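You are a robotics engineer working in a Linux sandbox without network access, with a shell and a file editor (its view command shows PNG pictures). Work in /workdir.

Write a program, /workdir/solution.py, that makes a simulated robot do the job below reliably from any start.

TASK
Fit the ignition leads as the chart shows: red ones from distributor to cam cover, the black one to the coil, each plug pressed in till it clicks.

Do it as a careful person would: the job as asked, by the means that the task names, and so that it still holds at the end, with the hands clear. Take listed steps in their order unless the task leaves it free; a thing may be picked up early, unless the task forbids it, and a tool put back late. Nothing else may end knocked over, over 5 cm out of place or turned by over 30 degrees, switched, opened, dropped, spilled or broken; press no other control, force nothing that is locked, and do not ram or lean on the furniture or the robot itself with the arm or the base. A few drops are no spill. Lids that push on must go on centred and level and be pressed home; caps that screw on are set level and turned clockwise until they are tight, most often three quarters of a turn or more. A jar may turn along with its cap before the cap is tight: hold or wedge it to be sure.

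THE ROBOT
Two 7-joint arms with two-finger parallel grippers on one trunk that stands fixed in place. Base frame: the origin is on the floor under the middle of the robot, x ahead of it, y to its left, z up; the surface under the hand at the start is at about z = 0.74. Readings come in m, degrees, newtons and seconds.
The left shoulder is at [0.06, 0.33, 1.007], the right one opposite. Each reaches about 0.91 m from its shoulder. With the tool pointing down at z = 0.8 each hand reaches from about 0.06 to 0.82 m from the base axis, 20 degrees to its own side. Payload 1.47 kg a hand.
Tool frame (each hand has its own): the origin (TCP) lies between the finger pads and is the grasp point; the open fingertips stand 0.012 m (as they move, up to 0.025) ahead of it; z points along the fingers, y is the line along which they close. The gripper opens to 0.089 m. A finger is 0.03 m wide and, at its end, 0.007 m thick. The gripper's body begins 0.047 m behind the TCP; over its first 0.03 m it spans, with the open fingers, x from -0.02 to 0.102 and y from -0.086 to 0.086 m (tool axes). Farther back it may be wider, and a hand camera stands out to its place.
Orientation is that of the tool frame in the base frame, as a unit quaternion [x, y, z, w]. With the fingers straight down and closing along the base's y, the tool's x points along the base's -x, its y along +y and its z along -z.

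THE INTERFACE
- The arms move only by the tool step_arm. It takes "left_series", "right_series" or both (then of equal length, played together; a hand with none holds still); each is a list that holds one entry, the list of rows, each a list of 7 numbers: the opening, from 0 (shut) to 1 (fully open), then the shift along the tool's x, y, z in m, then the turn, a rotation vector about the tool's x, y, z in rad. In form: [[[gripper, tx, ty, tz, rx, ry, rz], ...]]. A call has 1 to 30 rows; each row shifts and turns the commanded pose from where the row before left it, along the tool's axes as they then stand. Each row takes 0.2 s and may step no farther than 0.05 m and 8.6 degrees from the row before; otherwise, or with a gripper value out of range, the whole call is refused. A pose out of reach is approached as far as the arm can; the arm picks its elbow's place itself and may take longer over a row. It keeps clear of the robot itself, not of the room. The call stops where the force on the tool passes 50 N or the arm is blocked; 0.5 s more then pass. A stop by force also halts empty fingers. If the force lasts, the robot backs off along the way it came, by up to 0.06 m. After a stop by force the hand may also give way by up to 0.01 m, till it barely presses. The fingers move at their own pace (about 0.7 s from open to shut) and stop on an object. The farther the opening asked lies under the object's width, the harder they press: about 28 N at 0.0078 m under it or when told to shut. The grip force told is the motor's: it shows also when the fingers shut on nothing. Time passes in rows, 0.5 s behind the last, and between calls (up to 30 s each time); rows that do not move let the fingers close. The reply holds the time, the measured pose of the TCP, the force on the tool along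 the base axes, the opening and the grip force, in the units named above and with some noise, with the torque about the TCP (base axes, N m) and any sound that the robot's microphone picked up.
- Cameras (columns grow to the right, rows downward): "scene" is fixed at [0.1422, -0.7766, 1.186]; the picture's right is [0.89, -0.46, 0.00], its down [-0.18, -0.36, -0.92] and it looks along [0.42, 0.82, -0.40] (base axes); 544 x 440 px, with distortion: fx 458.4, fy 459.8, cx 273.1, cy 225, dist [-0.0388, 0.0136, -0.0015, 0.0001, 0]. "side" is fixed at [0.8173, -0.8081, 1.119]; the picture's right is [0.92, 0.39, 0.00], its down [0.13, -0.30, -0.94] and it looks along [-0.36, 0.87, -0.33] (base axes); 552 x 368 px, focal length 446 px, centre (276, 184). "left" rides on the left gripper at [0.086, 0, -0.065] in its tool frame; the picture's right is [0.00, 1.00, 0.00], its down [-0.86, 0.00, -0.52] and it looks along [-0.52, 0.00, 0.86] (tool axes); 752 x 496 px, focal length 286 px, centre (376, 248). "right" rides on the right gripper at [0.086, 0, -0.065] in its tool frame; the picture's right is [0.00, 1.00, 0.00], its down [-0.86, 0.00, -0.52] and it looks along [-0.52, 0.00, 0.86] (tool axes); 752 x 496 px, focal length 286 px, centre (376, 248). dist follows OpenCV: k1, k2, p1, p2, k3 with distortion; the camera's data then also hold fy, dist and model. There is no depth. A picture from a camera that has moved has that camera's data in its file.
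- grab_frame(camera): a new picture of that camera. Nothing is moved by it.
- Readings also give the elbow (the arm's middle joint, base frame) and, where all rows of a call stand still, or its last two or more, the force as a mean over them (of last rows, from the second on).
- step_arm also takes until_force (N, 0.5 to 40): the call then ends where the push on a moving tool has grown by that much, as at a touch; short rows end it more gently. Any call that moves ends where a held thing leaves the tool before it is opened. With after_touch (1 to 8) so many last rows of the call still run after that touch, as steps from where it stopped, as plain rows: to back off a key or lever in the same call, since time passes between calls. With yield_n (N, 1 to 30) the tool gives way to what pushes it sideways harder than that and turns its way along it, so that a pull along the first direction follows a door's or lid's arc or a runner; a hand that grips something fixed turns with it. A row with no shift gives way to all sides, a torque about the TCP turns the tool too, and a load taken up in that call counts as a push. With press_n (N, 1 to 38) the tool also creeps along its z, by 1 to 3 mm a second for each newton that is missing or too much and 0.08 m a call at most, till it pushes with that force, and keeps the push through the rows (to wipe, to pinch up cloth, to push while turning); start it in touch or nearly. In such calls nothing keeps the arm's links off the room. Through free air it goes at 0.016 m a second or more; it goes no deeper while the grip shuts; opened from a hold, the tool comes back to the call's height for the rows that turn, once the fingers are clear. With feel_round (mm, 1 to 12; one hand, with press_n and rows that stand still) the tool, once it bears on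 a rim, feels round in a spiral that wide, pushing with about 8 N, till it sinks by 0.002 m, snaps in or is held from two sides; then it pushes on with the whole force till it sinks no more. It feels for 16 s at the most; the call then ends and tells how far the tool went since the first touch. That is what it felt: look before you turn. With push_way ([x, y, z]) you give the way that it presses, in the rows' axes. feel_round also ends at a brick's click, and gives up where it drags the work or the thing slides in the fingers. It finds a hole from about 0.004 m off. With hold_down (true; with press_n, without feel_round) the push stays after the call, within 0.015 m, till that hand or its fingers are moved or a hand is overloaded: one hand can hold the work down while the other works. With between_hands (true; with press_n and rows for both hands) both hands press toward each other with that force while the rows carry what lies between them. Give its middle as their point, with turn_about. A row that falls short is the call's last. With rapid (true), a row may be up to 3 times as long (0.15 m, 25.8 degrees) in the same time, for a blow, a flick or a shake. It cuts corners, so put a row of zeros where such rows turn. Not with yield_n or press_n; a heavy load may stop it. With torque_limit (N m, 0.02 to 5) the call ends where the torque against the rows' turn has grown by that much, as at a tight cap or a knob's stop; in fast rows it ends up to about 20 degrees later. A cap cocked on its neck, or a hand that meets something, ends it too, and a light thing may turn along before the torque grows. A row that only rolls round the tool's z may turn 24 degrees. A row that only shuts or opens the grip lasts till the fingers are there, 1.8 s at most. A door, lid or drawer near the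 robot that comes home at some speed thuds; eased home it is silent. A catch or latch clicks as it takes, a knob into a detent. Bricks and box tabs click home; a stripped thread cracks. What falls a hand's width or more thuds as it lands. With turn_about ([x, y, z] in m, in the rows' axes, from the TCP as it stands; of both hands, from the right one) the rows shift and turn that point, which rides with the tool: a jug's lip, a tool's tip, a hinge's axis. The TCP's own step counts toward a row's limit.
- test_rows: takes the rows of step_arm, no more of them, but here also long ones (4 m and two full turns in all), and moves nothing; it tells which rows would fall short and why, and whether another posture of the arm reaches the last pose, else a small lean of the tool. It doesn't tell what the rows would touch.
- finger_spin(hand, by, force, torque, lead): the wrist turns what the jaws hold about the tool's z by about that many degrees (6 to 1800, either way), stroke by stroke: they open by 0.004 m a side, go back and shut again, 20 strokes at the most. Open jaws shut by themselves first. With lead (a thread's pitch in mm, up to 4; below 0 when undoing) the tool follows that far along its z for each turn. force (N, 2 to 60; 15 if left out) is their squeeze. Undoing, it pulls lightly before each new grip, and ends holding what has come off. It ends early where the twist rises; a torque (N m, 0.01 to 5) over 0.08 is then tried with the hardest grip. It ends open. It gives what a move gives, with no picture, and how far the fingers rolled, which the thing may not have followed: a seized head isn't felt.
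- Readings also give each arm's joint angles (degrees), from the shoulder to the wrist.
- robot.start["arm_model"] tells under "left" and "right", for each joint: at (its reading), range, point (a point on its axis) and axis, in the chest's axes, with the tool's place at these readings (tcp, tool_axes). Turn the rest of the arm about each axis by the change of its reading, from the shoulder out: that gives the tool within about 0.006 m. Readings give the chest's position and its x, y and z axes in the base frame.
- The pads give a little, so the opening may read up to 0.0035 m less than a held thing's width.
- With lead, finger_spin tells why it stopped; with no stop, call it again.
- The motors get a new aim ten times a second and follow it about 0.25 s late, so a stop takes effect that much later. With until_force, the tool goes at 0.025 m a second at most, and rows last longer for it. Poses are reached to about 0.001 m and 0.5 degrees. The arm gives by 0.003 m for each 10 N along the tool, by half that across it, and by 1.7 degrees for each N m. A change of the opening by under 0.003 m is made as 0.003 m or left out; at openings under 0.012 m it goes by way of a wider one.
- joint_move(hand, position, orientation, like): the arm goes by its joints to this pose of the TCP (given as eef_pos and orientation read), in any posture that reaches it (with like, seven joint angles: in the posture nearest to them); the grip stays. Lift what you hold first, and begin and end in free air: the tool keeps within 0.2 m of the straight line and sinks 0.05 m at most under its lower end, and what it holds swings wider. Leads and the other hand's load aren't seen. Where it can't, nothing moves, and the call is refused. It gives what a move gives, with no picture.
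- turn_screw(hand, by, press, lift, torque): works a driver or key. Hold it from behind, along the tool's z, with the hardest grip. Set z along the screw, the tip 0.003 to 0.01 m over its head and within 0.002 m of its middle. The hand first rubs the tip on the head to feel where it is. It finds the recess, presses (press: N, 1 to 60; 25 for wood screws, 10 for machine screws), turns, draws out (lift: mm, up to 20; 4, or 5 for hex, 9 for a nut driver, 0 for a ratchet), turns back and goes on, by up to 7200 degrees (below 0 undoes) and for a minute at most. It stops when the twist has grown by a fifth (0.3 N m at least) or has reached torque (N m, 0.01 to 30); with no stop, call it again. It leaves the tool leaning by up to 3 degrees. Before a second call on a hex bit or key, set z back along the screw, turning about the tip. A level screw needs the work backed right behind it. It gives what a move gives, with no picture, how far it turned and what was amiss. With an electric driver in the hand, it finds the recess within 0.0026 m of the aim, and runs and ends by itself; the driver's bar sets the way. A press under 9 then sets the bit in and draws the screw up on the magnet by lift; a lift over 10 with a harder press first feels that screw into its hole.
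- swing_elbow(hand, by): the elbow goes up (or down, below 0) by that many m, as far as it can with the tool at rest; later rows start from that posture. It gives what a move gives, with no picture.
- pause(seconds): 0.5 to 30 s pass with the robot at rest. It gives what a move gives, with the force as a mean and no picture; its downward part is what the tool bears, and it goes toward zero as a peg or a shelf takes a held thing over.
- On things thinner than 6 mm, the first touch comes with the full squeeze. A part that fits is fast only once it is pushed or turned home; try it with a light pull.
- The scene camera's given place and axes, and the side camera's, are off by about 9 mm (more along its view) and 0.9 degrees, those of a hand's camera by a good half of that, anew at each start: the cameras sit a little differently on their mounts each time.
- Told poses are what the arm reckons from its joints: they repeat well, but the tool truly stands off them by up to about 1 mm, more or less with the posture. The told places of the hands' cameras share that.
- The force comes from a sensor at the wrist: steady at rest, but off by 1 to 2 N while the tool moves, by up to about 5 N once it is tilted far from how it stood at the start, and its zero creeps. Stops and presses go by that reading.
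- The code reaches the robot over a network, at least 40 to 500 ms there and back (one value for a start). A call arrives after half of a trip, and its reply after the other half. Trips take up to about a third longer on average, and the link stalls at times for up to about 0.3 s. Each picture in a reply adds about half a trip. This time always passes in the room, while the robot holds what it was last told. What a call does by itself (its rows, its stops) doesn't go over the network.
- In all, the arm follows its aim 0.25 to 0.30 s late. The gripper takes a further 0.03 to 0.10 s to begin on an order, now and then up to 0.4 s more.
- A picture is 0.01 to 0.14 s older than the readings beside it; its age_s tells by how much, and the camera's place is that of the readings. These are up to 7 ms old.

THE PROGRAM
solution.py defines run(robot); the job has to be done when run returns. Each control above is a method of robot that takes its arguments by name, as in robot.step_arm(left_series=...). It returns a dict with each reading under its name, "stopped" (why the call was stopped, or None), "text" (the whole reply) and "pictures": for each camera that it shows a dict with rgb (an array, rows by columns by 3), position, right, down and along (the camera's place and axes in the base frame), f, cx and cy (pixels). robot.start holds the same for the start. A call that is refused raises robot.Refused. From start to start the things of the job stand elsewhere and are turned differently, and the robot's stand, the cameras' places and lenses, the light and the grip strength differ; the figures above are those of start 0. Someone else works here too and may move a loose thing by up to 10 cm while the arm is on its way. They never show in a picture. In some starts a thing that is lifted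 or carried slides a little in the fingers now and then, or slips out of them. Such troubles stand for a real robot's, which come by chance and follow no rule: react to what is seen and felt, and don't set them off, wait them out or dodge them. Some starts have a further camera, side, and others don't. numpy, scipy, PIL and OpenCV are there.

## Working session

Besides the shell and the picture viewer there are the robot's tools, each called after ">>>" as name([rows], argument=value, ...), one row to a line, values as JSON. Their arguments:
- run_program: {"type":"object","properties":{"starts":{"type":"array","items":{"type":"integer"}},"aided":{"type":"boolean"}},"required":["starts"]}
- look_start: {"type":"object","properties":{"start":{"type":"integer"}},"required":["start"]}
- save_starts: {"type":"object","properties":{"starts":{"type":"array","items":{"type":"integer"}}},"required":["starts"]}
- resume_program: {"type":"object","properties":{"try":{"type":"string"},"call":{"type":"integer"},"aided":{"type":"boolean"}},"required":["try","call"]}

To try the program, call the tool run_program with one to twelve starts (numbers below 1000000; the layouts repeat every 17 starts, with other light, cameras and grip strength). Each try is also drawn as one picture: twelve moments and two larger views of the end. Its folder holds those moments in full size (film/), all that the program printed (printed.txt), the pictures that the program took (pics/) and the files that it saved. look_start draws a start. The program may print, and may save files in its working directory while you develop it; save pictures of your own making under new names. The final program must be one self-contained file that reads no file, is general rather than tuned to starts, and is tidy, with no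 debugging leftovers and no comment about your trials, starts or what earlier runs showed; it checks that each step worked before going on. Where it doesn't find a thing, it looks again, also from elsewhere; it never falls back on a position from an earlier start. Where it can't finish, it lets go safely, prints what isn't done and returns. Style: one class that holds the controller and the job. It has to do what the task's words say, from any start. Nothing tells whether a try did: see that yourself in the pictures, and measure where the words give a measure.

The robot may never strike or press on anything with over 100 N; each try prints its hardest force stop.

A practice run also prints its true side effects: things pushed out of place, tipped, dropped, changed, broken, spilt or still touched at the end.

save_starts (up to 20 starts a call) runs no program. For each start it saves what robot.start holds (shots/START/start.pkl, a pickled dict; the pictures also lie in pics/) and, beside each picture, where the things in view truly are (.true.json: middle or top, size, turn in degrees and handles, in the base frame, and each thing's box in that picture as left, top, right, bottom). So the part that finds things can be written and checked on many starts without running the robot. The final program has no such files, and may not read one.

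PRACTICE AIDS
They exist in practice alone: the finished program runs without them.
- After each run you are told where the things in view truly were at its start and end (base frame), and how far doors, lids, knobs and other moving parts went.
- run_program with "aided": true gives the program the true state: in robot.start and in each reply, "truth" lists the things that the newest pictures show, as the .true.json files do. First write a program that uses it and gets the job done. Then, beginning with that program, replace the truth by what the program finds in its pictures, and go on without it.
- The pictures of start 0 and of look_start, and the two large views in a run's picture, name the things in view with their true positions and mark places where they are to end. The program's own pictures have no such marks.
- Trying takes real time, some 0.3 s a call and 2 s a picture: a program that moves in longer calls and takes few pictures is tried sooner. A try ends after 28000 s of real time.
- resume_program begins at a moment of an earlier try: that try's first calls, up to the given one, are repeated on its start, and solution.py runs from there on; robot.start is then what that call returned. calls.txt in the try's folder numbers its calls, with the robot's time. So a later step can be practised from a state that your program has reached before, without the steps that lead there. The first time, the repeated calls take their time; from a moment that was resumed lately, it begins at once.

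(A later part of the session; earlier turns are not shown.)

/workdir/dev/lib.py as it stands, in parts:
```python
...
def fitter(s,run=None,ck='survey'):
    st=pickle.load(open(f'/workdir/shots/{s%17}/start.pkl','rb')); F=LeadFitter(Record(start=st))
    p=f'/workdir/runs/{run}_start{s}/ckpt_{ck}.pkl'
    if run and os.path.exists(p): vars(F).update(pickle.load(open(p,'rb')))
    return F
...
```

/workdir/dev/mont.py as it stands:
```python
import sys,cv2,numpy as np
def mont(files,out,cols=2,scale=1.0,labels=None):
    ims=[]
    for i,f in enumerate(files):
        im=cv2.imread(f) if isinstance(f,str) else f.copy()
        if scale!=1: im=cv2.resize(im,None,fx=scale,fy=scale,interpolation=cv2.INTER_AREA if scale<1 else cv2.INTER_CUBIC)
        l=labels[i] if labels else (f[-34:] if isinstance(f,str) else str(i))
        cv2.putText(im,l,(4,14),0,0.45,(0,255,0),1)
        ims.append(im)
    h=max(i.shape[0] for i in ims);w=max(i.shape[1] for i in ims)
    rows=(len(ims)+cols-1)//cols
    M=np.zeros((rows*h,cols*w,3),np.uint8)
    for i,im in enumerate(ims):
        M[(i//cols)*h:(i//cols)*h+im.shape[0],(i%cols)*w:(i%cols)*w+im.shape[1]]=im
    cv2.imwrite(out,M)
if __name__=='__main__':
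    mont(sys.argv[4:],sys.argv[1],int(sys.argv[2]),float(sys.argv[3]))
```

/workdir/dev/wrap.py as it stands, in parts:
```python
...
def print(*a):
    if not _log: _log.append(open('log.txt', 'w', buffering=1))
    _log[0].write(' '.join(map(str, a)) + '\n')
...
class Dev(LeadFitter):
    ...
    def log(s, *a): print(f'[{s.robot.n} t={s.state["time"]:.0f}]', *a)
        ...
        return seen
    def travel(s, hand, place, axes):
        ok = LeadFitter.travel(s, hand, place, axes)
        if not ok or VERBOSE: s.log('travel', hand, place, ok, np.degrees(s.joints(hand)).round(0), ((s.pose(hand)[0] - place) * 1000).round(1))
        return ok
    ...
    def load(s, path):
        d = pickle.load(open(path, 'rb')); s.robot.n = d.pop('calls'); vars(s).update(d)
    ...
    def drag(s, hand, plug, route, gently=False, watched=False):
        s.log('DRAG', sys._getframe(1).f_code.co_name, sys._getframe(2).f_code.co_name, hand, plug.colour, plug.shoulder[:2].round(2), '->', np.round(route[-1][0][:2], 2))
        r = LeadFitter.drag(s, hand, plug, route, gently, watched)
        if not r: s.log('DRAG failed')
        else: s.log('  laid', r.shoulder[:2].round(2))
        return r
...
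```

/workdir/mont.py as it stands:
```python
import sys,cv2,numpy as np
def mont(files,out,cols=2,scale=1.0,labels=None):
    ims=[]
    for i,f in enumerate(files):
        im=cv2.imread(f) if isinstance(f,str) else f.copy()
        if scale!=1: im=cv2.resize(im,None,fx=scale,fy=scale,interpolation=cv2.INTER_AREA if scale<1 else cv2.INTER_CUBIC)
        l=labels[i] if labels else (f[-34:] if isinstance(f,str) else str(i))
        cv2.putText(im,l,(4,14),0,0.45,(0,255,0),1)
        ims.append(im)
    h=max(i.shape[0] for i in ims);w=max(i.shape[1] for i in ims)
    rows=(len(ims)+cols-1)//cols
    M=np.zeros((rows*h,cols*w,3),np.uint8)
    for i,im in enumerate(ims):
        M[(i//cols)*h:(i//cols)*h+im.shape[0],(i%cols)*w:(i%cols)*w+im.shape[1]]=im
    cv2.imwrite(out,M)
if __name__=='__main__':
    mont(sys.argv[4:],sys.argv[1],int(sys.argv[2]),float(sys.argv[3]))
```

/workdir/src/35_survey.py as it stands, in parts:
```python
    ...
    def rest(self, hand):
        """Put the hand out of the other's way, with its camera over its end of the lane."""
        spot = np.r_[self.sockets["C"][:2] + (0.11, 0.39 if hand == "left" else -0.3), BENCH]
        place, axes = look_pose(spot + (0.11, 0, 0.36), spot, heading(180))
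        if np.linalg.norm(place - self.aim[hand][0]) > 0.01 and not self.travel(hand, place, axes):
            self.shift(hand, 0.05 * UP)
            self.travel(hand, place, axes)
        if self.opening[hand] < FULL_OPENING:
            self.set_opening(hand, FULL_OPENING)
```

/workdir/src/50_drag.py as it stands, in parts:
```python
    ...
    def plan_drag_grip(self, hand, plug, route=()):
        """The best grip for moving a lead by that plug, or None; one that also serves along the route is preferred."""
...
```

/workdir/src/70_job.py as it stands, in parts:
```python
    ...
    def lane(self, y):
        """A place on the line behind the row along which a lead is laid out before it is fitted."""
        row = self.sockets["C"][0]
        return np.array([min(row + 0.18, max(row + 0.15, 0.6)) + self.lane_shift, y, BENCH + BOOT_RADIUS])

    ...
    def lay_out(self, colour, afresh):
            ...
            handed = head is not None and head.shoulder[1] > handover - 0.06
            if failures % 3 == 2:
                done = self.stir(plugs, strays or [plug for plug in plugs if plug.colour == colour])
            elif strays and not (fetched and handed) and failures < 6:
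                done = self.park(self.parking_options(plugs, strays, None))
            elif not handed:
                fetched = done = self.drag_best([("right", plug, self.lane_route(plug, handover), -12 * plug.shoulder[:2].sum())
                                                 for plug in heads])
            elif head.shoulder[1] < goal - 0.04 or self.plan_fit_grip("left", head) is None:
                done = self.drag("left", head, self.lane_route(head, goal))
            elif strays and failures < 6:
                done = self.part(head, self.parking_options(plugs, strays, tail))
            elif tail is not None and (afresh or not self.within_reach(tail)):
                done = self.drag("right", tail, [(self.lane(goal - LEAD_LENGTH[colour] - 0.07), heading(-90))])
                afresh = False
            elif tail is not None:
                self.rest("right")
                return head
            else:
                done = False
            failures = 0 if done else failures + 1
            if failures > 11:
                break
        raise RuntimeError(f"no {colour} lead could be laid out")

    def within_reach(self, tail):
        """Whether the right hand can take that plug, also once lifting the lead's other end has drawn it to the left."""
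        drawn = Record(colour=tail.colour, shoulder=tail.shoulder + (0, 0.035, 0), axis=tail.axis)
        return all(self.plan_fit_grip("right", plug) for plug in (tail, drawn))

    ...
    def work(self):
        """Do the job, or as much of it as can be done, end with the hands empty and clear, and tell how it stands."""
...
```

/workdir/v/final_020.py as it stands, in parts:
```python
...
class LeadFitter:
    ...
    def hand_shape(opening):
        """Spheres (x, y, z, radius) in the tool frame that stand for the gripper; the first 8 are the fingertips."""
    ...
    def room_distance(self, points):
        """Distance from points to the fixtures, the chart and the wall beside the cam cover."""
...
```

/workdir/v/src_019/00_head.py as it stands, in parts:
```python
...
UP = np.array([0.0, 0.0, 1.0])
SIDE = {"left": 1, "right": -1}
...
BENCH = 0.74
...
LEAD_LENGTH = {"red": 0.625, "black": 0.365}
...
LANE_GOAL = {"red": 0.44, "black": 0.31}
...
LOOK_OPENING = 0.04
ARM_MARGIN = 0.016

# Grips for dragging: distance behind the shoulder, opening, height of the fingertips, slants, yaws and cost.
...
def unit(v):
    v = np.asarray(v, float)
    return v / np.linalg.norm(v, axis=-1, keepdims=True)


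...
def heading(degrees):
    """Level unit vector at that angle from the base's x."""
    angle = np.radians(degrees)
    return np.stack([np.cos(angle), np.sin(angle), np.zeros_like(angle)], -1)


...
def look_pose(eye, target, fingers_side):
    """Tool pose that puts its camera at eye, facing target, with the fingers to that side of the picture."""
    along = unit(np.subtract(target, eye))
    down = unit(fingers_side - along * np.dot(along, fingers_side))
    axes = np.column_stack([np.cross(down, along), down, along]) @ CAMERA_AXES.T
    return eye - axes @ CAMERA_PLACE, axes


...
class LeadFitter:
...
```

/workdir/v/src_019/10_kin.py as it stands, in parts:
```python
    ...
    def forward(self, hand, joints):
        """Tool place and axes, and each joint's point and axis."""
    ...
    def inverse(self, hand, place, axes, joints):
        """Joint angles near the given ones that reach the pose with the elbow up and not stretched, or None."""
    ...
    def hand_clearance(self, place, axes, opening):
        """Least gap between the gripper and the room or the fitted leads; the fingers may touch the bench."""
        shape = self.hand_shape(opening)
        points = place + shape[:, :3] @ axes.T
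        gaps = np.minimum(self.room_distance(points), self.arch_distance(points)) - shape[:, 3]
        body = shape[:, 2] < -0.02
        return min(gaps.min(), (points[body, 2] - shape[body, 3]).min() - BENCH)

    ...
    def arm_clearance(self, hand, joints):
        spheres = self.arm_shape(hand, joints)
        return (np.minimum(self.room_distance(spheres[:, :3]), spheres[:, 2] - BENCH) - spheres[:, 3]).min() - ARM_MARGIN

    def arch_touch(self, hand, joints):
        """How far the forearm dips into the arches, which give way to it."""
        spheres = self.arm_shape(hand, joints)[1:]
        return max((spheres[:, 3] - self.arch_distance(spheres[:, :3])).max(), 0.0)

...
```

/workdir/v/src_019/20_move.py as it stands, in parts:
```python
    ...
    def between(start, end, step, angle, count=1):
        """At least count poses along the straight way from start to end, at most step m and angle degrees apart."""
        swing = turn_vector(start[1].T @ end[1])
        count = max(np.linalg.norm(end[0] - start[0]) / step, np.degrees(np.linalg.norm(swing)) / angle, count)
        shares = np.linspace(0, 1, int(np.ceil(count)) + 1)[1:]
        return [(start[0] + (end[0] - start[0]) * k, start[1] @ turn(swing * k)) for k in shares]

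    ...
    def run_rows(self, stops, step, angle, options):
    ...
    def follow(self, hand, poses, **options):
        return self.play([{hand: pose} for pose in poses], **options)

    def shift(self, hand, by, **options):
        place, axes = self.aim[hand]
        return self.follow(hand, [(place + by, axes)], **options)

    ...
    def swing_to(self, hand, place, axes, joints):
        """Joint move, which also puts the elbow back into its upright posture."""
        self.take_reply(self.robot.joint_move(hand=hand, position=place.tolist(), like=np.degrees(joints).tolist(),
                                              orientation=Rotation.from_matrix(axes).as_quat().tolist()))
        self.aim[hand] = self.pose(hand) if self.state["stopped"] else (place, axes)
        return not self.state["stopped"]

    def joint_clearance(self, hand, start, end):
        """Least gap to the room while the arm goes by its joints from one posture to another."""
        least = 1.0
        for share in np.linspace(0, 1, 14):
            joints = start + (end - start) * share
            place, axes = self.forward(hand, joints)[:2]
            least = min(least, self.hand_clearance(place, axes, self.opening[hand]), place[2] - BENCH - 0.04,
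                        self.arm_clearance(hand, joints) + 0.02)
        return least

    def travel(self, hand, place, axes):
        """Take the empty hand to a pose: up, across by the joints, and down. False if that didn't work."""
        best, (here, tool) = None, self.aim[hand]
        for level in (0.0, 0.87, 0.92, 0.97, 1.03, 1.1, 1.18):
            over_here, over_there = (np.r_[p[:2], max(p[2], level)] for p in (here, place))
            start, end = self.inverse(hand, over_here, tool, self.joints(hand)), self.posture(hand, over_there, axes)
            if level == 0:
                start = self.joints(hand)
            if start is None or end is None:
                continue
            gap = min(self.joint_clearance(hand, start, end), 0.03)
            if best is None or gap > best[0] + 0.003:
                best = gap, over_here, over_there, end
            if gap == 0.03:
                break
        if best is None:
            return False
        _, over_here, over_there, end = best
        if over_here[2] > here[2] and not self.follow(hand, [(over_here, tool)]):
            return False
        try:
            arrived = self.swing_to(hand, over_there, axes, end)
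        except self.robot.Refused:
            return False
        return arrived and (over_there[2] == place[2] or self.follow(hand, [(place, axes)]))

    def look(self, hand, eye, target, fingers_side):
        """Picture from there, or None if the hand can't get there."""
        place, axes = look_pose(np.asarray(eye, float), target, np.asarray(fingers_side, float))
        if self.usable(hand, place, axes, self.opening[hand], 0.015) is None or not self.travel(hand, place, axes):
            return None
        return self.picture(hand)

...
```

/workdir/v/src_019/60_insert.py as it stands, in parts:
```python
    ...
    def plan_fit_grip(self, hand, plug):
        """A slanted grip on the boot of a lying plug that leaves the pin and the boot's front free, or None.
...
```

```bash
cd /workdir; ls -la runs/022_start1039 runs/024_start1039; python3 - <<'E'
import json,glob,re
d='runs/022_start1039'
calls=[l.split() for l in open(d+'/calls.txt')]
fs=sorted([f for f in glob.glob(d+'/pics/*.json') if '/000_' not in f],key=lambda f:int(re.search(r'/(\d+)_\w+.json',f)[1]))
it=iter(fs); s=''; t0=0
for c in calls[:420]:
    t=float(c[1])
    if c[3]=='grab_frame':
        f=next(it); j=json.load(open(f)); s+=f" [{c[0]}:{f.split('/')[-1][:5]} {','.join('%.2f'%x for x in j['position'])}]"
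    else: s+=f" {c[3][0]}{t-t0:.1f}"
    t0=t
print(s)
E
```

```text
runs/022_start1039:
total 1548
drwxr-xr-x   4 agent agent    4096 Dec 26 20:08 .
drwxr-xr-x 105 agent agent    4096 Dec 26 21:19 ..
-rw-r--r--   1 agent agent   20954 Jan  1  1970 calls.txt
drwxr-xr-x   2 agent agent    4096 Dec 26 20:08 film
-rw-r--r--   1 agent agent 1439215 Jan  1  1970 film.png
drwxr-xr-x   2 agent agent   20480 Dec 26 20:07 pics
-rw-r--r--   1 agent agent      27 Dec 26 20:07 printed.txt
-rw-r--r--   1 agent agent   79411 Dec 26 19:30 solution.py

runs/024_start1039:
total 1388
drwxr-xr-x   3 agent agent    4096 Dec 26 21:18 .
drwxr-xr-x 105 agent agent    4096 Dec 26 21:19 ..
-rw-r--r--   1 agent agent    4198 Jan  1  1970 calls.txt
drwxr-xr-x   2 agent agent    4096 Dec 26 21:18 film
-rw-r--r--   1 agent agent 1392619 Jan  1  1970 film.png
-rw-r--r--   1 agent agent     788 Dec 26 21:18 printed.txt
-rw-r--r--   1 agent agent      54 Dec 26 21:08 solution.py
 j3.5 [2:002_l 0.40,0.32,1.12] j3.2 [4:005_r 0.40,-0.45,1.12] j2.5 [6:007_l 0.40,0.24,1.08] j3.0 [8:010_r 0.40,-0.12,1.08] j4.8 [10:012_l 0.47,0.11,1.03] j4.2 [12:015_l 0.49,0.33,1.03] j2.6 [14:018_l 0.60,0.22,0.95] j1.6 [16:020_l 0.55,0.22,1.03] j5.3 s1.7 j3.3 [20:025_r 0.47,0.02,1.03] j4.3 [22:028_r 0.49,-0.20,1.03] j2.7 [24:031_r 0.60,-0.09,0.95] j1.6 [26:033_r 0.55,-0.09,1.03] j5.9 s1.7 [29:037_l 0.69,0.34,1.10] [30:038_r 0.69,-0.35,1.10] s1.8 [32:040_r 0.69,-0.35,1.10] s3.1 j3.6 [35:044_r 0.58,-0.30,0.92] s1.4 s1.1 s2.2 s1.0 s1.3 [41:052_l 0.69,0.34,1.10] s2.0 [43:054_l 0.69,0.34,1.10] s2.2 j3.4 [46:058_l 0.68,0.19,0.88] s1.4 s1.2 s0.9 s0.9 s1.1 s2.3 s0.9 s1.3 s6.5 s1.7 s1.3 s1.1 j2.9 s1.3 [61:076_l 0.69,0.34,1.10] s2.1 [63:078_l 0.69,0.33,1.10] s2.0 j2.8 [66:082_l 0.70,0.30,0.89] s1.5 s1.1 s2.5 s0.9 s1.1 s4.4 s1.7 s1.1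 s1.1 j2.7 s1.4 [78:097_l 0.69,0.34,1.10] s2.0 j2.8 [81:100_l 0.69,0.24,0.89] s1.5 s1.1 s0.9 s0.9 s0.9 s2.5 s0.9 s1.1 s6.7 s1.7 s1.1 s1.1 j2.7 s1.5 [96:119_l 0.69,0.34,1.10] s2.2 [98:121_l 0.69,0.34,1.10] s2.1 [100:123_l 0.69,0.34,1.10] s2.8 [102:125_l 0.69,0.34,1.10] s2.0 [104:128_l 0.69,0.34,1.10] s2.0 [106:130_l 0.69,0.34,1.10] s1.3 [108:132_l 0.69,0.34,1.10] s2.6 s1.2 s1.1 j2.1 s1.3 [114:139_l 0.69,0.34,1.10] [115:140_r 0.69,-0.35,1.10] s1.7 [117:142_r 0.69,-0.35,1.10] s2.2 j3.5 [120:145_r 0.66,-0.19,0.92] s1.3 s1.1 s0.9 s0.9 s0.9 s2.2 s0.9 s1.1 [129:155_l 0.69,0.34,1.10] s2.0 [131:158_l 0.69,0.34,1.10] s1.7 j3.5 [134:161_l 0.66,0.21,0.92] s1.4 s1.2 s2.3 s0.9 s1.1 s6.5 s1.5 s1.1 s1.3 j3.4 s1.5 [146:175_l 0.69,0.34,1.10] s2.0 [148:177_l 0.69,0.34,1.10] s2.0 [150:179_l 0.69,0.34,1.10] s2.0 [152:181_l 0.69,0.34,1.10] s2.2 [154:184_l 0.69,0.34,1.10] s1.6 j3.5 [157:187_l 0.62,0.26,0.92] s1.2 s1.1 s2.3 s0.9 s1.3 s6.6 s1.6 s1.1 s1.1 j3.3 s1.3 [169:200_l 0.69,0.34,1.10] s2.7 [171:202_l 0.69,0.34,1.10] s2.0 [173:205_l 0.69,0.34,1.10] s1.8 [175:207_l 0.69,0.34,1.10] s1.7 s1.9 s1.1 j2.1 s1.3 [181:213_l 0.69,0.34,1.10] [182:214_r 0.69,-0.35,1.10] s1.8 [184:216_r 0.69,-0.35,1.10] s2.1 j3.4 [187:220_r 0.67,-0.25,0.92] s1.2 s1.1 s2.3 s0.9 s1.1 [193:226_l 0.69,0.34,1.10] s1.9 [195:228_l 0.69,0.34,1.10] s2.1 [197:230_l 0.69,0.34,1.10] s1.9 [199:233_l 0.69,0.34,1.10] s1.9 [201:235_l 0.69,0.34,1.10] s1.9 [203:237_l 0.69,0.34,1.10] s1.9 [205:239_l 0.69,0.34,1.10] s1.8 [207:241_l 0.69,0.34,1.10] s1.7 s1.1 s1.1 j2.1 s1.3 [213:247_l 0.69,0.34,1.10] [214:249_r 0.69,-0.35,1.10] s1.8 [216:251_r 0.69,-0.35,1.10] s1.9 j3.4 [219:254_r 0.71,-0.12,0.91] s1.4 s1.3 s2.2 s0.9 s1.1 [225:260_l 0.69,0.34,1.10] s1.9 [227:262_l 0.69,0.34,1.10] s1.9 [229:265_l 0.69,0.34,1.10] s1.8 [231:267_l 0.69,0.34,1.10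] s2.0 [233:269_l 0.69,0.34,1.10] s2.0 [235:271_l 0.69,0.34,1.10] s1.9 [237:273_l 0.69,0.34,1.10] s1.7 s1.1 s1.1 j2.4 s1.3 [243:280_l 0.69,0.34,1.10] [244:281_r 0.69,-0.35,1.10] s1.8 [246:283_r 0.69,-0.35,1.10] s1.9 s1.0 j2.6 s2.1 s1.2 j2.9 s1.3 s1.5 [255:292_l 0.69,0.34,1.10] [256:293_r 0.69,-0.35,1.10] s1.7 [258:296_r 0.69,-0.35,1.10] j3.2 [260:298_r 0.50,-0.85,1.08] j1.7 [262:300_r 0.62,-0.55,1.08] j3.6 [264:302_r 0.62,-0.10,1.08] s2.3 s1.0 j2.6 s1.8 s1.5 j2.8 s0.9 s1.3 j2.7 s2.3 [275:314_l 0.69,0.33,1.10] [276:315_r 0.69,-0.35,1.10] s1.8 [278:317_r 0.69,-0.35,1.10] j2.5 [280:319_r 0.50,-0.85,1.08] j1.8 [282:321_r 0.62,-0.55,1.08] j2.8 [284:323_r 0.62,-0.10,1.08] s9.5 j2.4 s1.1 [288:328_r 0.58,-0.19,0.92] s1.3 s1.1 s0.9 s0.9 s0.9 s2.3 s0.9 s1.1 s6.8 s1.1 s1.5 s1.1 s1.1 j3.0 s2.1 [304:345_l 0.69,0.34,1.10] [305:346_r 0.69,-0.35,1.10] s1.7 [307:348_r 0.69,-0.35,1.10] s2.2 j3.5 [310:351_r 0.54,-0.30,0.92] s1.2 s1.1 s2.3 s0.9 s1.3 s4.7 s1.5 s1.1 s1.3 j3.6 s2.1 [322:364_l 0.69,0.34,1.10] [323:365_r 0.69,-0.35,1.10] s1.7 [325:367_r 0.69,-0.35,1.10] s2.0 j3.4 s1.1 [329:371_l 0.61,0.12,0.92] s1.1 s1.2 s2.3 s1.0 s1.1 s3.3 s1.5 s1.1 s1.1 j3.3 s1.3 s1.5 [342:385_l 0.69,0.34,1.10] [343:386_r 0.69,-0.35,1.10] s1.8 [345:388_r 0.69,-0.35,1.10] s1.9 s1.3 j3.6 s1.1 [350:393_l 0.62,0.35,0.92] s1.4 [352:395_l 0.59,0.35,0.92] s1.8 [354:398_l 0.69,0.35,0.91] s1.6 s1.1 s1.1 s0.9 s0.9 s0.9 s2.4 s0.9 s1.1 s1.1 s2.3 [366:410_r 0.69,-0.35,1.10] s1.6 j3.7 [369:413_r 0.60,-0.17,0.92] s1.3 [371:415_r 0.63,-0.18,0.92] s1.8 [373:417_r 0.55,-0.17,0.92] s1.4 s1.3 s1.1 s2.3 s0.9 s1.3 s1.1 s2.3 s1.8 s2.2 s1.5 s1.3 [386:431_r 0.57,-0.06,0.94] s1.4 s0.9 s1.0 s0.9 s1.3 s1.3 s0.9 s0.9 s0.9 s0.9 s0.9 s0.9 s0.9 s0.9 s0.9 s0.9 s0.9 s0.9 s0.9 s1.1 [407:453_l 0.60,0.37,0.94] s1.5 s0.9 s0.9 s1.3 s1.3 s1.1 s0.9 s0.9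 s0.9 s0.9 s0.9 s0.9 s0.9
```

```bash
cd /workdir; cat solution.py; sed -n '243,290p' runs/022_start1039/calls.txt | paste -sd';'; python3 mont.py v/chk.png 2 1.0 runs/022_start1039/pics/280_left.png runs/022_start1039/pics/281_right.png runs/022_start1039/pics/302_right.png runs/022_start1039/pics/328_right.png
```

```text
def run(robot):
    print(robot.start["text"][:1500])
243 351.9 s grab_frame;244 352.1 s grab_frame;245 353.9 s step_arm;246 354.0 s grab_frame;247 355.9 s step_arm;248 356.9 s step_arm;249 359.5 s joint_move;250 361.6 s step_arm;251 362.8 s step_arm;252 365.7 s joint_move;253 367.0 s step_arm;254 368.5 s step_arm;255 368.7 s grab_frame;256 368.9 s grab_frame;257 370.6 s step_arm;258 370.8 s grab_frame;259 374.0 s joint_move;260 374.2 s grab_frame;261 375.9 s joint_move;262 376.0 s grab_frame;263 379.6 s joint_move;264 379.8 s grab_frame;265 382.1 s step_arm;266 383.1 s step_arm;267 385.7 s joint_move;268 387.5 s step_arm;269 389.0 s step_arm;270 391.8 s joint_move;271 392.7 s step_arm;272 394.0 s step_arm;273 396.7 s joint_move;274 399.0 s step_arm;275 399.2 s grab_frame;276 399.4 s grab_frame;277 401.2 s step_arm;278 401.3 s grab_frame;279 403.8 s joint_move;280 403.9 s grab_frame;281 405.7 s joint_move;282 405.9 s grab_frame;283 408.7 s joint_move;284 408.9 s grab_frame;285 418.4 s step_arm;286 420.8 s joint_move;287 421.9 s step_arm;288 422.1 s grab_frame;289 423.4 s step_arm;290 424.5 s step_arm
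```

View /workdir/v/chk.png

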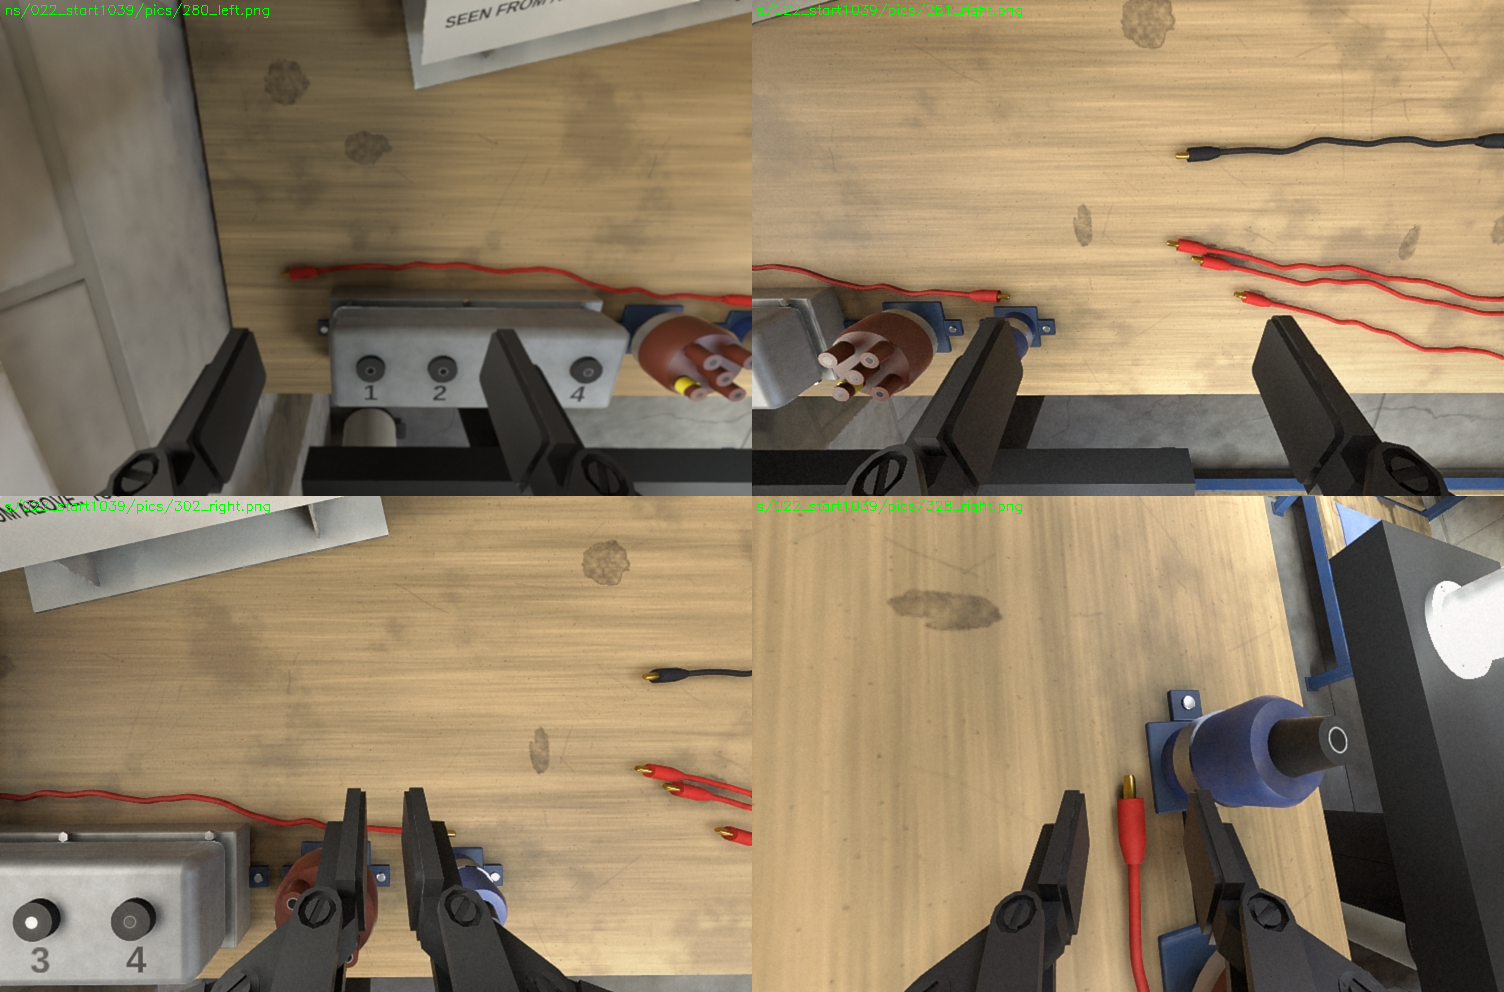

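>>> resume_program(try="runs/022_start1039", call=250, aided=true)

```text
start 1039: the program ran to its end; ended at 362 s after 0 calls; force stops 1, the hardest at 88 N; side effects: none; picture: runs/026_start1039/film.png
truly, at the start (base frame, m): red ignition lead middle [0.634, -0.002, 0.749]; red plug middle [0.78, 0.258, 0.753], turned -104.0 degrees; red plug middle [0.576, -0.29, 0.748], turned -174.0 degrees; red ignition lead middle [0.55, 0.135, 0.744]; red plug middle [0.555, 0.436, 0.748], turned -173.0 degrees; red plug middle [0.521, -0.166, 0.748], turned 177.0 degrees; red ignition lead middle [0.738, -0.083, 0.749]; red plug middle [0.735, 0.215, 0.749], turned 6.0 degrees; red plug middle [0.809, -0.375, 0.749], turned -142.0 degrees; red ignition lead middle [0.694, 0.143, 0.744]; red plug middle [0.711, 0.442, 0.748], turned -174.0 degrees; red plug middle [0.663, -0.157, 0.748], turned -179.0 degrees; black ignition lead middle [0.76, -0.033, 0.745]; black plug middle [0.725, 0.136, 0.748], turned -168.0 degrees; black plug middle [0.799, -0.202, 0.748], turned 10.0 degrees
truly, at the end (base frame, m): red ignition lead middle [0.439, -0.808, 0.744]; red plug middle [0.515, -0.515, 0.748], turned -10.0 degrees; red ignition lead middle [0.55, 0.135, 0.744]; red plug middle [0.555, 0.436, 0.748], turned -173.0 degrees; red plug middle [0.521, -0.166, 0.748], turned 177.0 degrees; red ignition lead middle [0.54, -0.722, 0.744]; red plug middle [0.588, -0.424, 0.748], turned 166.0 degrees; red ignition lead middle [0.515, -0.753, 0.744]; red plug middle [0.567, -0.455, 0.748], turned -13.0 degrees; black ignition lead middle [0.708, -0.603, 0.746]; black plug middle [0.698, -0.43, 0.749], turned -151.0 degrees; black plug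 middle [0.711, -0.776, 0.749], turned -20.0 degrees
time: 361.6
left_eef_pos: [0.5962, 0.4451, 0.9329]
left_orientation: [0.644, 0.724, 0.078, -0.235]
left_force: [2.9, 3.0, 1.1]
left_moment: [-0.23, 0.13, 0.16]
left_opening: 0.04
left_gripper_force: 0.0
left_joint angles: [2.2, 26.9, -4.9, 88.2, -23.4, 80.0, 101.5]
left_elbow: [0.24, 0.3279, 1.2449]
right_eef_pos: [0.6231, -0.3552, 1.0164]
right_orientation: [0.992, -0.001, 0.124, 0.0]
right_force: [1.3, -0.3, 0.1]
right_moment: [0.01, 0.18, 0.0]
right_opening: 0.0135
right_gripper_force: 0.0
right_joint angles: [-4.2, 6.0, 1.5, 105.9, 0.6, 53.9, -3.0]
right_elbow: [0.1429, -0.3349, 1.2927]
left joints allow a turn about the tool's z of: [290.0, -80.0]
chest position: [-0.0, -0.0, 1.007]
chest axes: [[1.0, -0.0002, 0.0], [0.0002, 1.0, -0.0001], [0.0, 0.0001, 1.0]]
stops so far: 1, the hardest at 88 N
stopped in row 6 (left hand): the force on the tool passed its limit at 88 N (the readings are from after the stop); the commanded pose is now the measured one
```

View /workdir/runs/026_start1039/film.png

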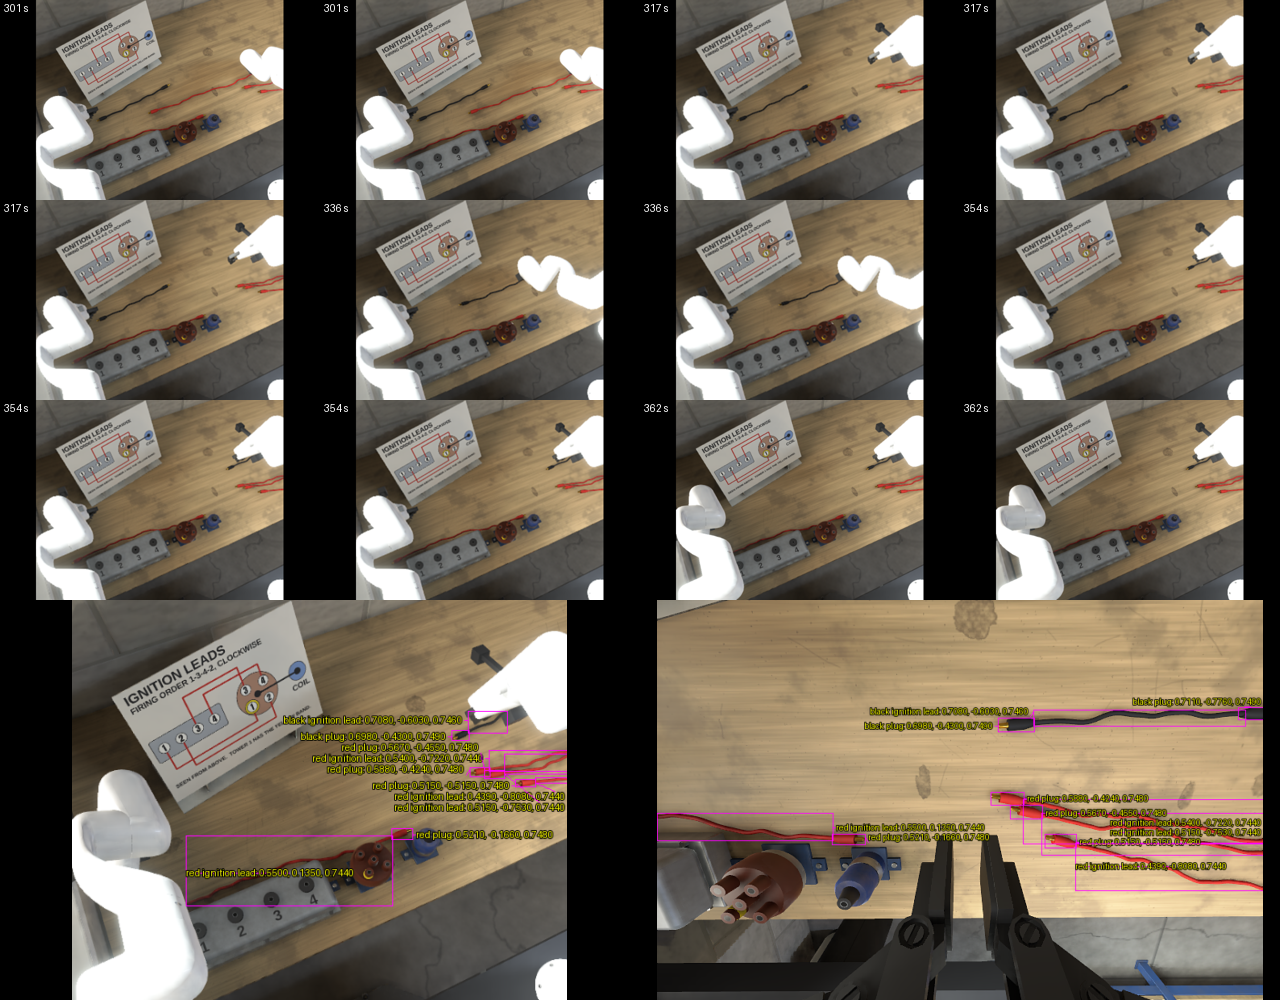

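```bash
cd /workdir; cp v/final_020.py solution.py; cat > dev/t28.py <<'E'
exec(open('/workdir/dev/lib.py').read())
F=fitter(1039,'023'); print(F.sockets['S1'])
p=np.array([0.5962,0.4451,0.9329]); a=Rotation.from_quat([0.644,0.724,0.078,-0.235]).as_matrix(); print(a)
sh=F.hand_shape(0.04); pts=p+sh[:,:3]@a.T
g=F.room_distance(pts)-sh[:,3]
for i in np.argsort(g)[:6]: print(sh[i],pts[i],g[i])
print('tips',pts[:8,2].min())
E
python3 dev/t28.py
```

```text
[0.477  0.3383 0.84  ]
[[-0.0603  0.969  -0.2398]
 [ 0.8957  0.1585  0.4155]
 [ 0.4406 -0.1897 -0.8774]]
[ 0.097  0.    -0.084  0.022] [0.6105 0.4971 1.0493] -0.007654914363925583
[ 0.062  0.    -0.11   0.01 ] [0.6188 0.4549 1.0567] 0.03407935913416881
[ 0.     0.032 -0.068  0.025] [0.6435 0.4219 0.9865] 0.046352816543533355
[ 0.     0.    -0.068  0.025] [0.6125 0.4168 0.9926] 0.05142628730649474
[ 0.      0.0608 -0.044   0.009 ] [0.6657 0.4365 0.96  ] 0.05308214191004008
[ 0.015 -0.027 -0.012  0.   ] [0.572  0.4493 0.9552] 0.05316594225731575
tips 0.901756935597233
```

```bash
cd /workdir; cp -r src v/src_020; python3 - <<'E'
def sub(f,a,b):
    f='src/'+f; s=open(f).read(); assert s.count(a)==1,(f,a,s.count(a)); open(f,'w').write(s.replace(a,b))
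sub('10_kin.py','''    def arch_touch(self, hand, joints):''','''    def room_gap(self, hand, place, axes, joints):
        """Least gap between gripper or arm and what doesn't give way."""
        shape = self.hand_shape(self.opening[hand])
        return min((self.room_distance(place + shape[:, :3] @ axes.T) - shape[:, 3]).min(),
                   self.arm_clearance(hand, joints) + ARM_MARGIN)

    def arch_touch(self, hand, joints):''')
s=open('src/20_move.py').read()
a=s.index('    def joint_clearance('); b=s.index('    def look(self')
s=s[:a]+'''    def joint_clearance(self, hand, start, end):
        """Least gap to room and arches while the arm goes by its joints between two postures; None if it could strike."""
        least, gaps = 1.0, []
        for share in np.linspace(0, 1, 20):
            joints = start + (end - start) * share
            place, axes = self.forward(hand, joints)[:2]
            gaps.append(self.room_gap(hand, place, axes, joints))
            least = min(least, gaps[-1], self.hand_clearance(place, axes, self.opening[hand]), place[2] - BENCH - 0.04)
        return least if min(gaps) > min(gaps[0], gaps[-1], TRAVEL_GAP) - 0.002 else None

    def way_up(self, hand, place, axes, joints, level):
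        """Top and posture of a free, straight way from a pose up to a level, or None. Under the sill it leans off the wall."""
        if level <= place[2]:
            return place, joints
        least = min(self.room_gap(hand, place, axes, joints), TRAVEL_GAP) - 0.002
        for aside in (0.0, 0.06, 0.12):
            top, posture = np.array([place[0], place[1] - aside, level]), joints
            for pose in self.between((place, axes), (top, axes), 0.02, 10):
                posture = self.inverse(hand, *pose, posture)
                if posture is None:
                    return None
                if self.room_gap(hand, *pose, posture) < least:
                    break
            else:
                return top, posture
        return None

    def plan_travel(self, hand, place, axes):
        """The lowest clear way to a pose, as the tops of the ways up and down and the posture at the latter, or None."""
        best, most, posture = None, -1.0, self.posture(hand, place, axes)
        for level in () if posture is None else (0.0, 0.87, 0.92, 0.97, 1.03, 1.1, 1.18):
            up = self.way_up(hand, *self.aim[hand], self.joints(hand), level)
            down = up and self.way_up(hand, place, axes, posture, level)
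            end = down and self.posture(hand, down[0], axes)
            gap = None if end is None else self.joint_clearance(hand, up[1], end)
            if gap is not None and min(gap, 0.03) > most + 0.003:
                best, most = (up[0], down[0], end), gap
            if most > 0.027:
                break
        return best

    def travel(self, hand, place, axes):
        """Take the empty hand to a pose: up, across by the joints, and down. False if that didn't work."""
        plan, (here, tool) = self.plan_travel(hand, place, axes), self.aim[hand]
        if plan is None:
            return False
        over_here, over_there, joints = plan
        if over_here[2] > here[2] and not self.follow(hand, [(over_here, tool)], step=0.02):
            return False
        try:
            arrived = self.swing_to(hand, over_there, axes, joints)
        except self.robot.Refused:
            return False
        return arrived and (over_there[2] == place[2] or self.follow(hand, [(place, axes)], step=0.02))

'''+s[b:]
open('src/20_move.py','w').write(s)
sub('00_head.py','ARM_MARGIN = 0.016\n','ARM_MARGIN, TRAVEL_GAP = 0.016, 0.014\n')
sub('35_survey.py','''            self.shift(hand, 0.05 * UP)
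            self.travel(hand, place, axes)
''','''            self.shift(hand, 0.06 * unit(place - self.aim[hand][0]), until_force=10)
            self.travel(hand, place, axes)
''')
sub('70_job.py','''            elif head.shoulder[1] < goal - 0.04 or self.plan_fit_grip("left", head) is None:
''','''            elif tail is not None and head.shoulder[1] > goal + 0.04 and failures % 3 == 0:
                done = self.draw_right(tail)
            elif abs(head.shoulder[1] - goal) > 0.04 or self.plan_fit_grip("left", head) is None:
''')
sub('70_job.py','''                done = self.drag("right", tail, [(self.lane(goal - LEAD_LENGTH[colour] - 0.07), heading(-90))])
                afresh = False
''','''                done, afresh = self.draw_right(tail), False
''')
sub('70_job.py','''    def within_reach(self, tail):''','''    def draw_right(self, tail):
        """Pull a lead by its right plug into the lane, a little past its place and off the wall. True if it moved."""
        y = self.sockets["C"][1] + LANE_GOAL[tail.colour] - LEAD_LENGTH[tail.colour] - 0.07
        return self.drag("right", tail, [(self.lane(y), heading(-90))])

    def within_reach(self, tail):''')
sub('../dev/wrap.py','''    def travel(s, hand, place, axes):''','''    def run_rows(s, stops, step, angle, options):
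        names = [f.name for f in traceback.extract_stack()[-8:-1]]
        if s.sockets and not {'insert', 'withdraw'} & set(names):
            for hand in stops[0]:
                last, j, worst = s.aim[hand], s.joints(hand), (1, None)
                for stop in stops:
                    for pose in s.between(last, stop[hand], 0.02, 6):
                        k = s.inverse(hand, *pose, j); j = j if k is None else k
                        worst = min(worst, (s.room_gap(hand, *pose, j), pose[0]), key=lambda w: w[0])
                    last = stop[hand]
                if worst[0] < 0.004: s.log('NEAR', hand, round(worst[0] * 1000, 1), worst[1].round(3), [n for n in names if n not in ('play', 'follow')][-4:])
        return LeadFitter.run_rows(s, stops, step, angle, options)
    def travel(s, hand, place, axes):''')
E
cat > dev/t29.py <<'E'
# offline: travel to and from grips on plugs anywhere on the left part of the bench; the old plan's and the new plan's gaps
exec(open('/workdir/dev/lib.py').read())
rng=np.random.default_rng(0)
for s,run,ck in ((1039,'023','survey'),(65,'019','survey'),(51,'019','S2'),(61,'019','S3')):
    F=fitter(s,run,ck); F.misses=[]; C=F.sockets['C']; n=dict(nogrip=0,there=0,back=0,ok=0,lean=0); t=time.time()
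    for k in range(40):
        hand='left' if k%4 else 'right'
        y=C[1]+(rng.uniform(0.2,0.55) if hand=='left' else rng.uniform(-0.7,0.1))
        plug=Record(colour='red',shoulder=np.array([C[0]+rng.uniform(0.065,0.25),y,0.748]),axis=heading(90*SIDE[hand]+rng.uniform(-25,25)),views=[])
        rests={}
        for h in SIDE:
            spot=np.r_[C[:2]+(0.11,0.39 if h=='left' else -0.3),BENCH]; rests[h]=look_pose(spot+(0.11,0,0.36),spot,heading(180)); F.aim[h]=rests[h]
        def put(p): F.aim[hand]=p; F.state=dict(F.state); F.state[hand+'_joint angles']=np.degrees(F.posture(hand,*p))
        put(rests[hand]); g=F.plan_drag_grip(hand,plug)
        if g is None: n['nogrip']+=1; continue
        F.opening[hand]=max(0.04,g.opening); above=(g.place+0.05*g.away,g.axes)
        p=F.plan_travel(hand,*above)
        if p is None: n['there']+=1; print('no way there',hand,(plug.shoulder-C).round(2)); continue
        n['lean']+=abs(p[1][1]-above[0][1])>0.01
        put(above); q=F.plan_travel(hand,*rests[hand])
        if q is None: n['back']+=1; print('no way back',hand,(plug.shoulder-C).round(2)); continue
        n['ok']+=1
    print(s,ck,n,round(time.time()-t))
E
python3 dev/t29.py
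```

```text
1039 survey {'nogrip': 0, 'there': 0, 'back': 0, 'ok': 40, 'lean': np.int64(7)} 6
65 survey {'nogrip': 2, 'there': 0, 'back': 0, 'ok': 38, 'lean': np.int64(5)} 7
51 S2 {'nogrip': 1, 'there': 0, 'back': 0, 'ok': 39, 'lean': np.int64(7)} 12
61 S3 {'nogrip': 2, 'there': 0, 'back': 0, 'ok': 38, 'lean': np.int64(3)} 11
```

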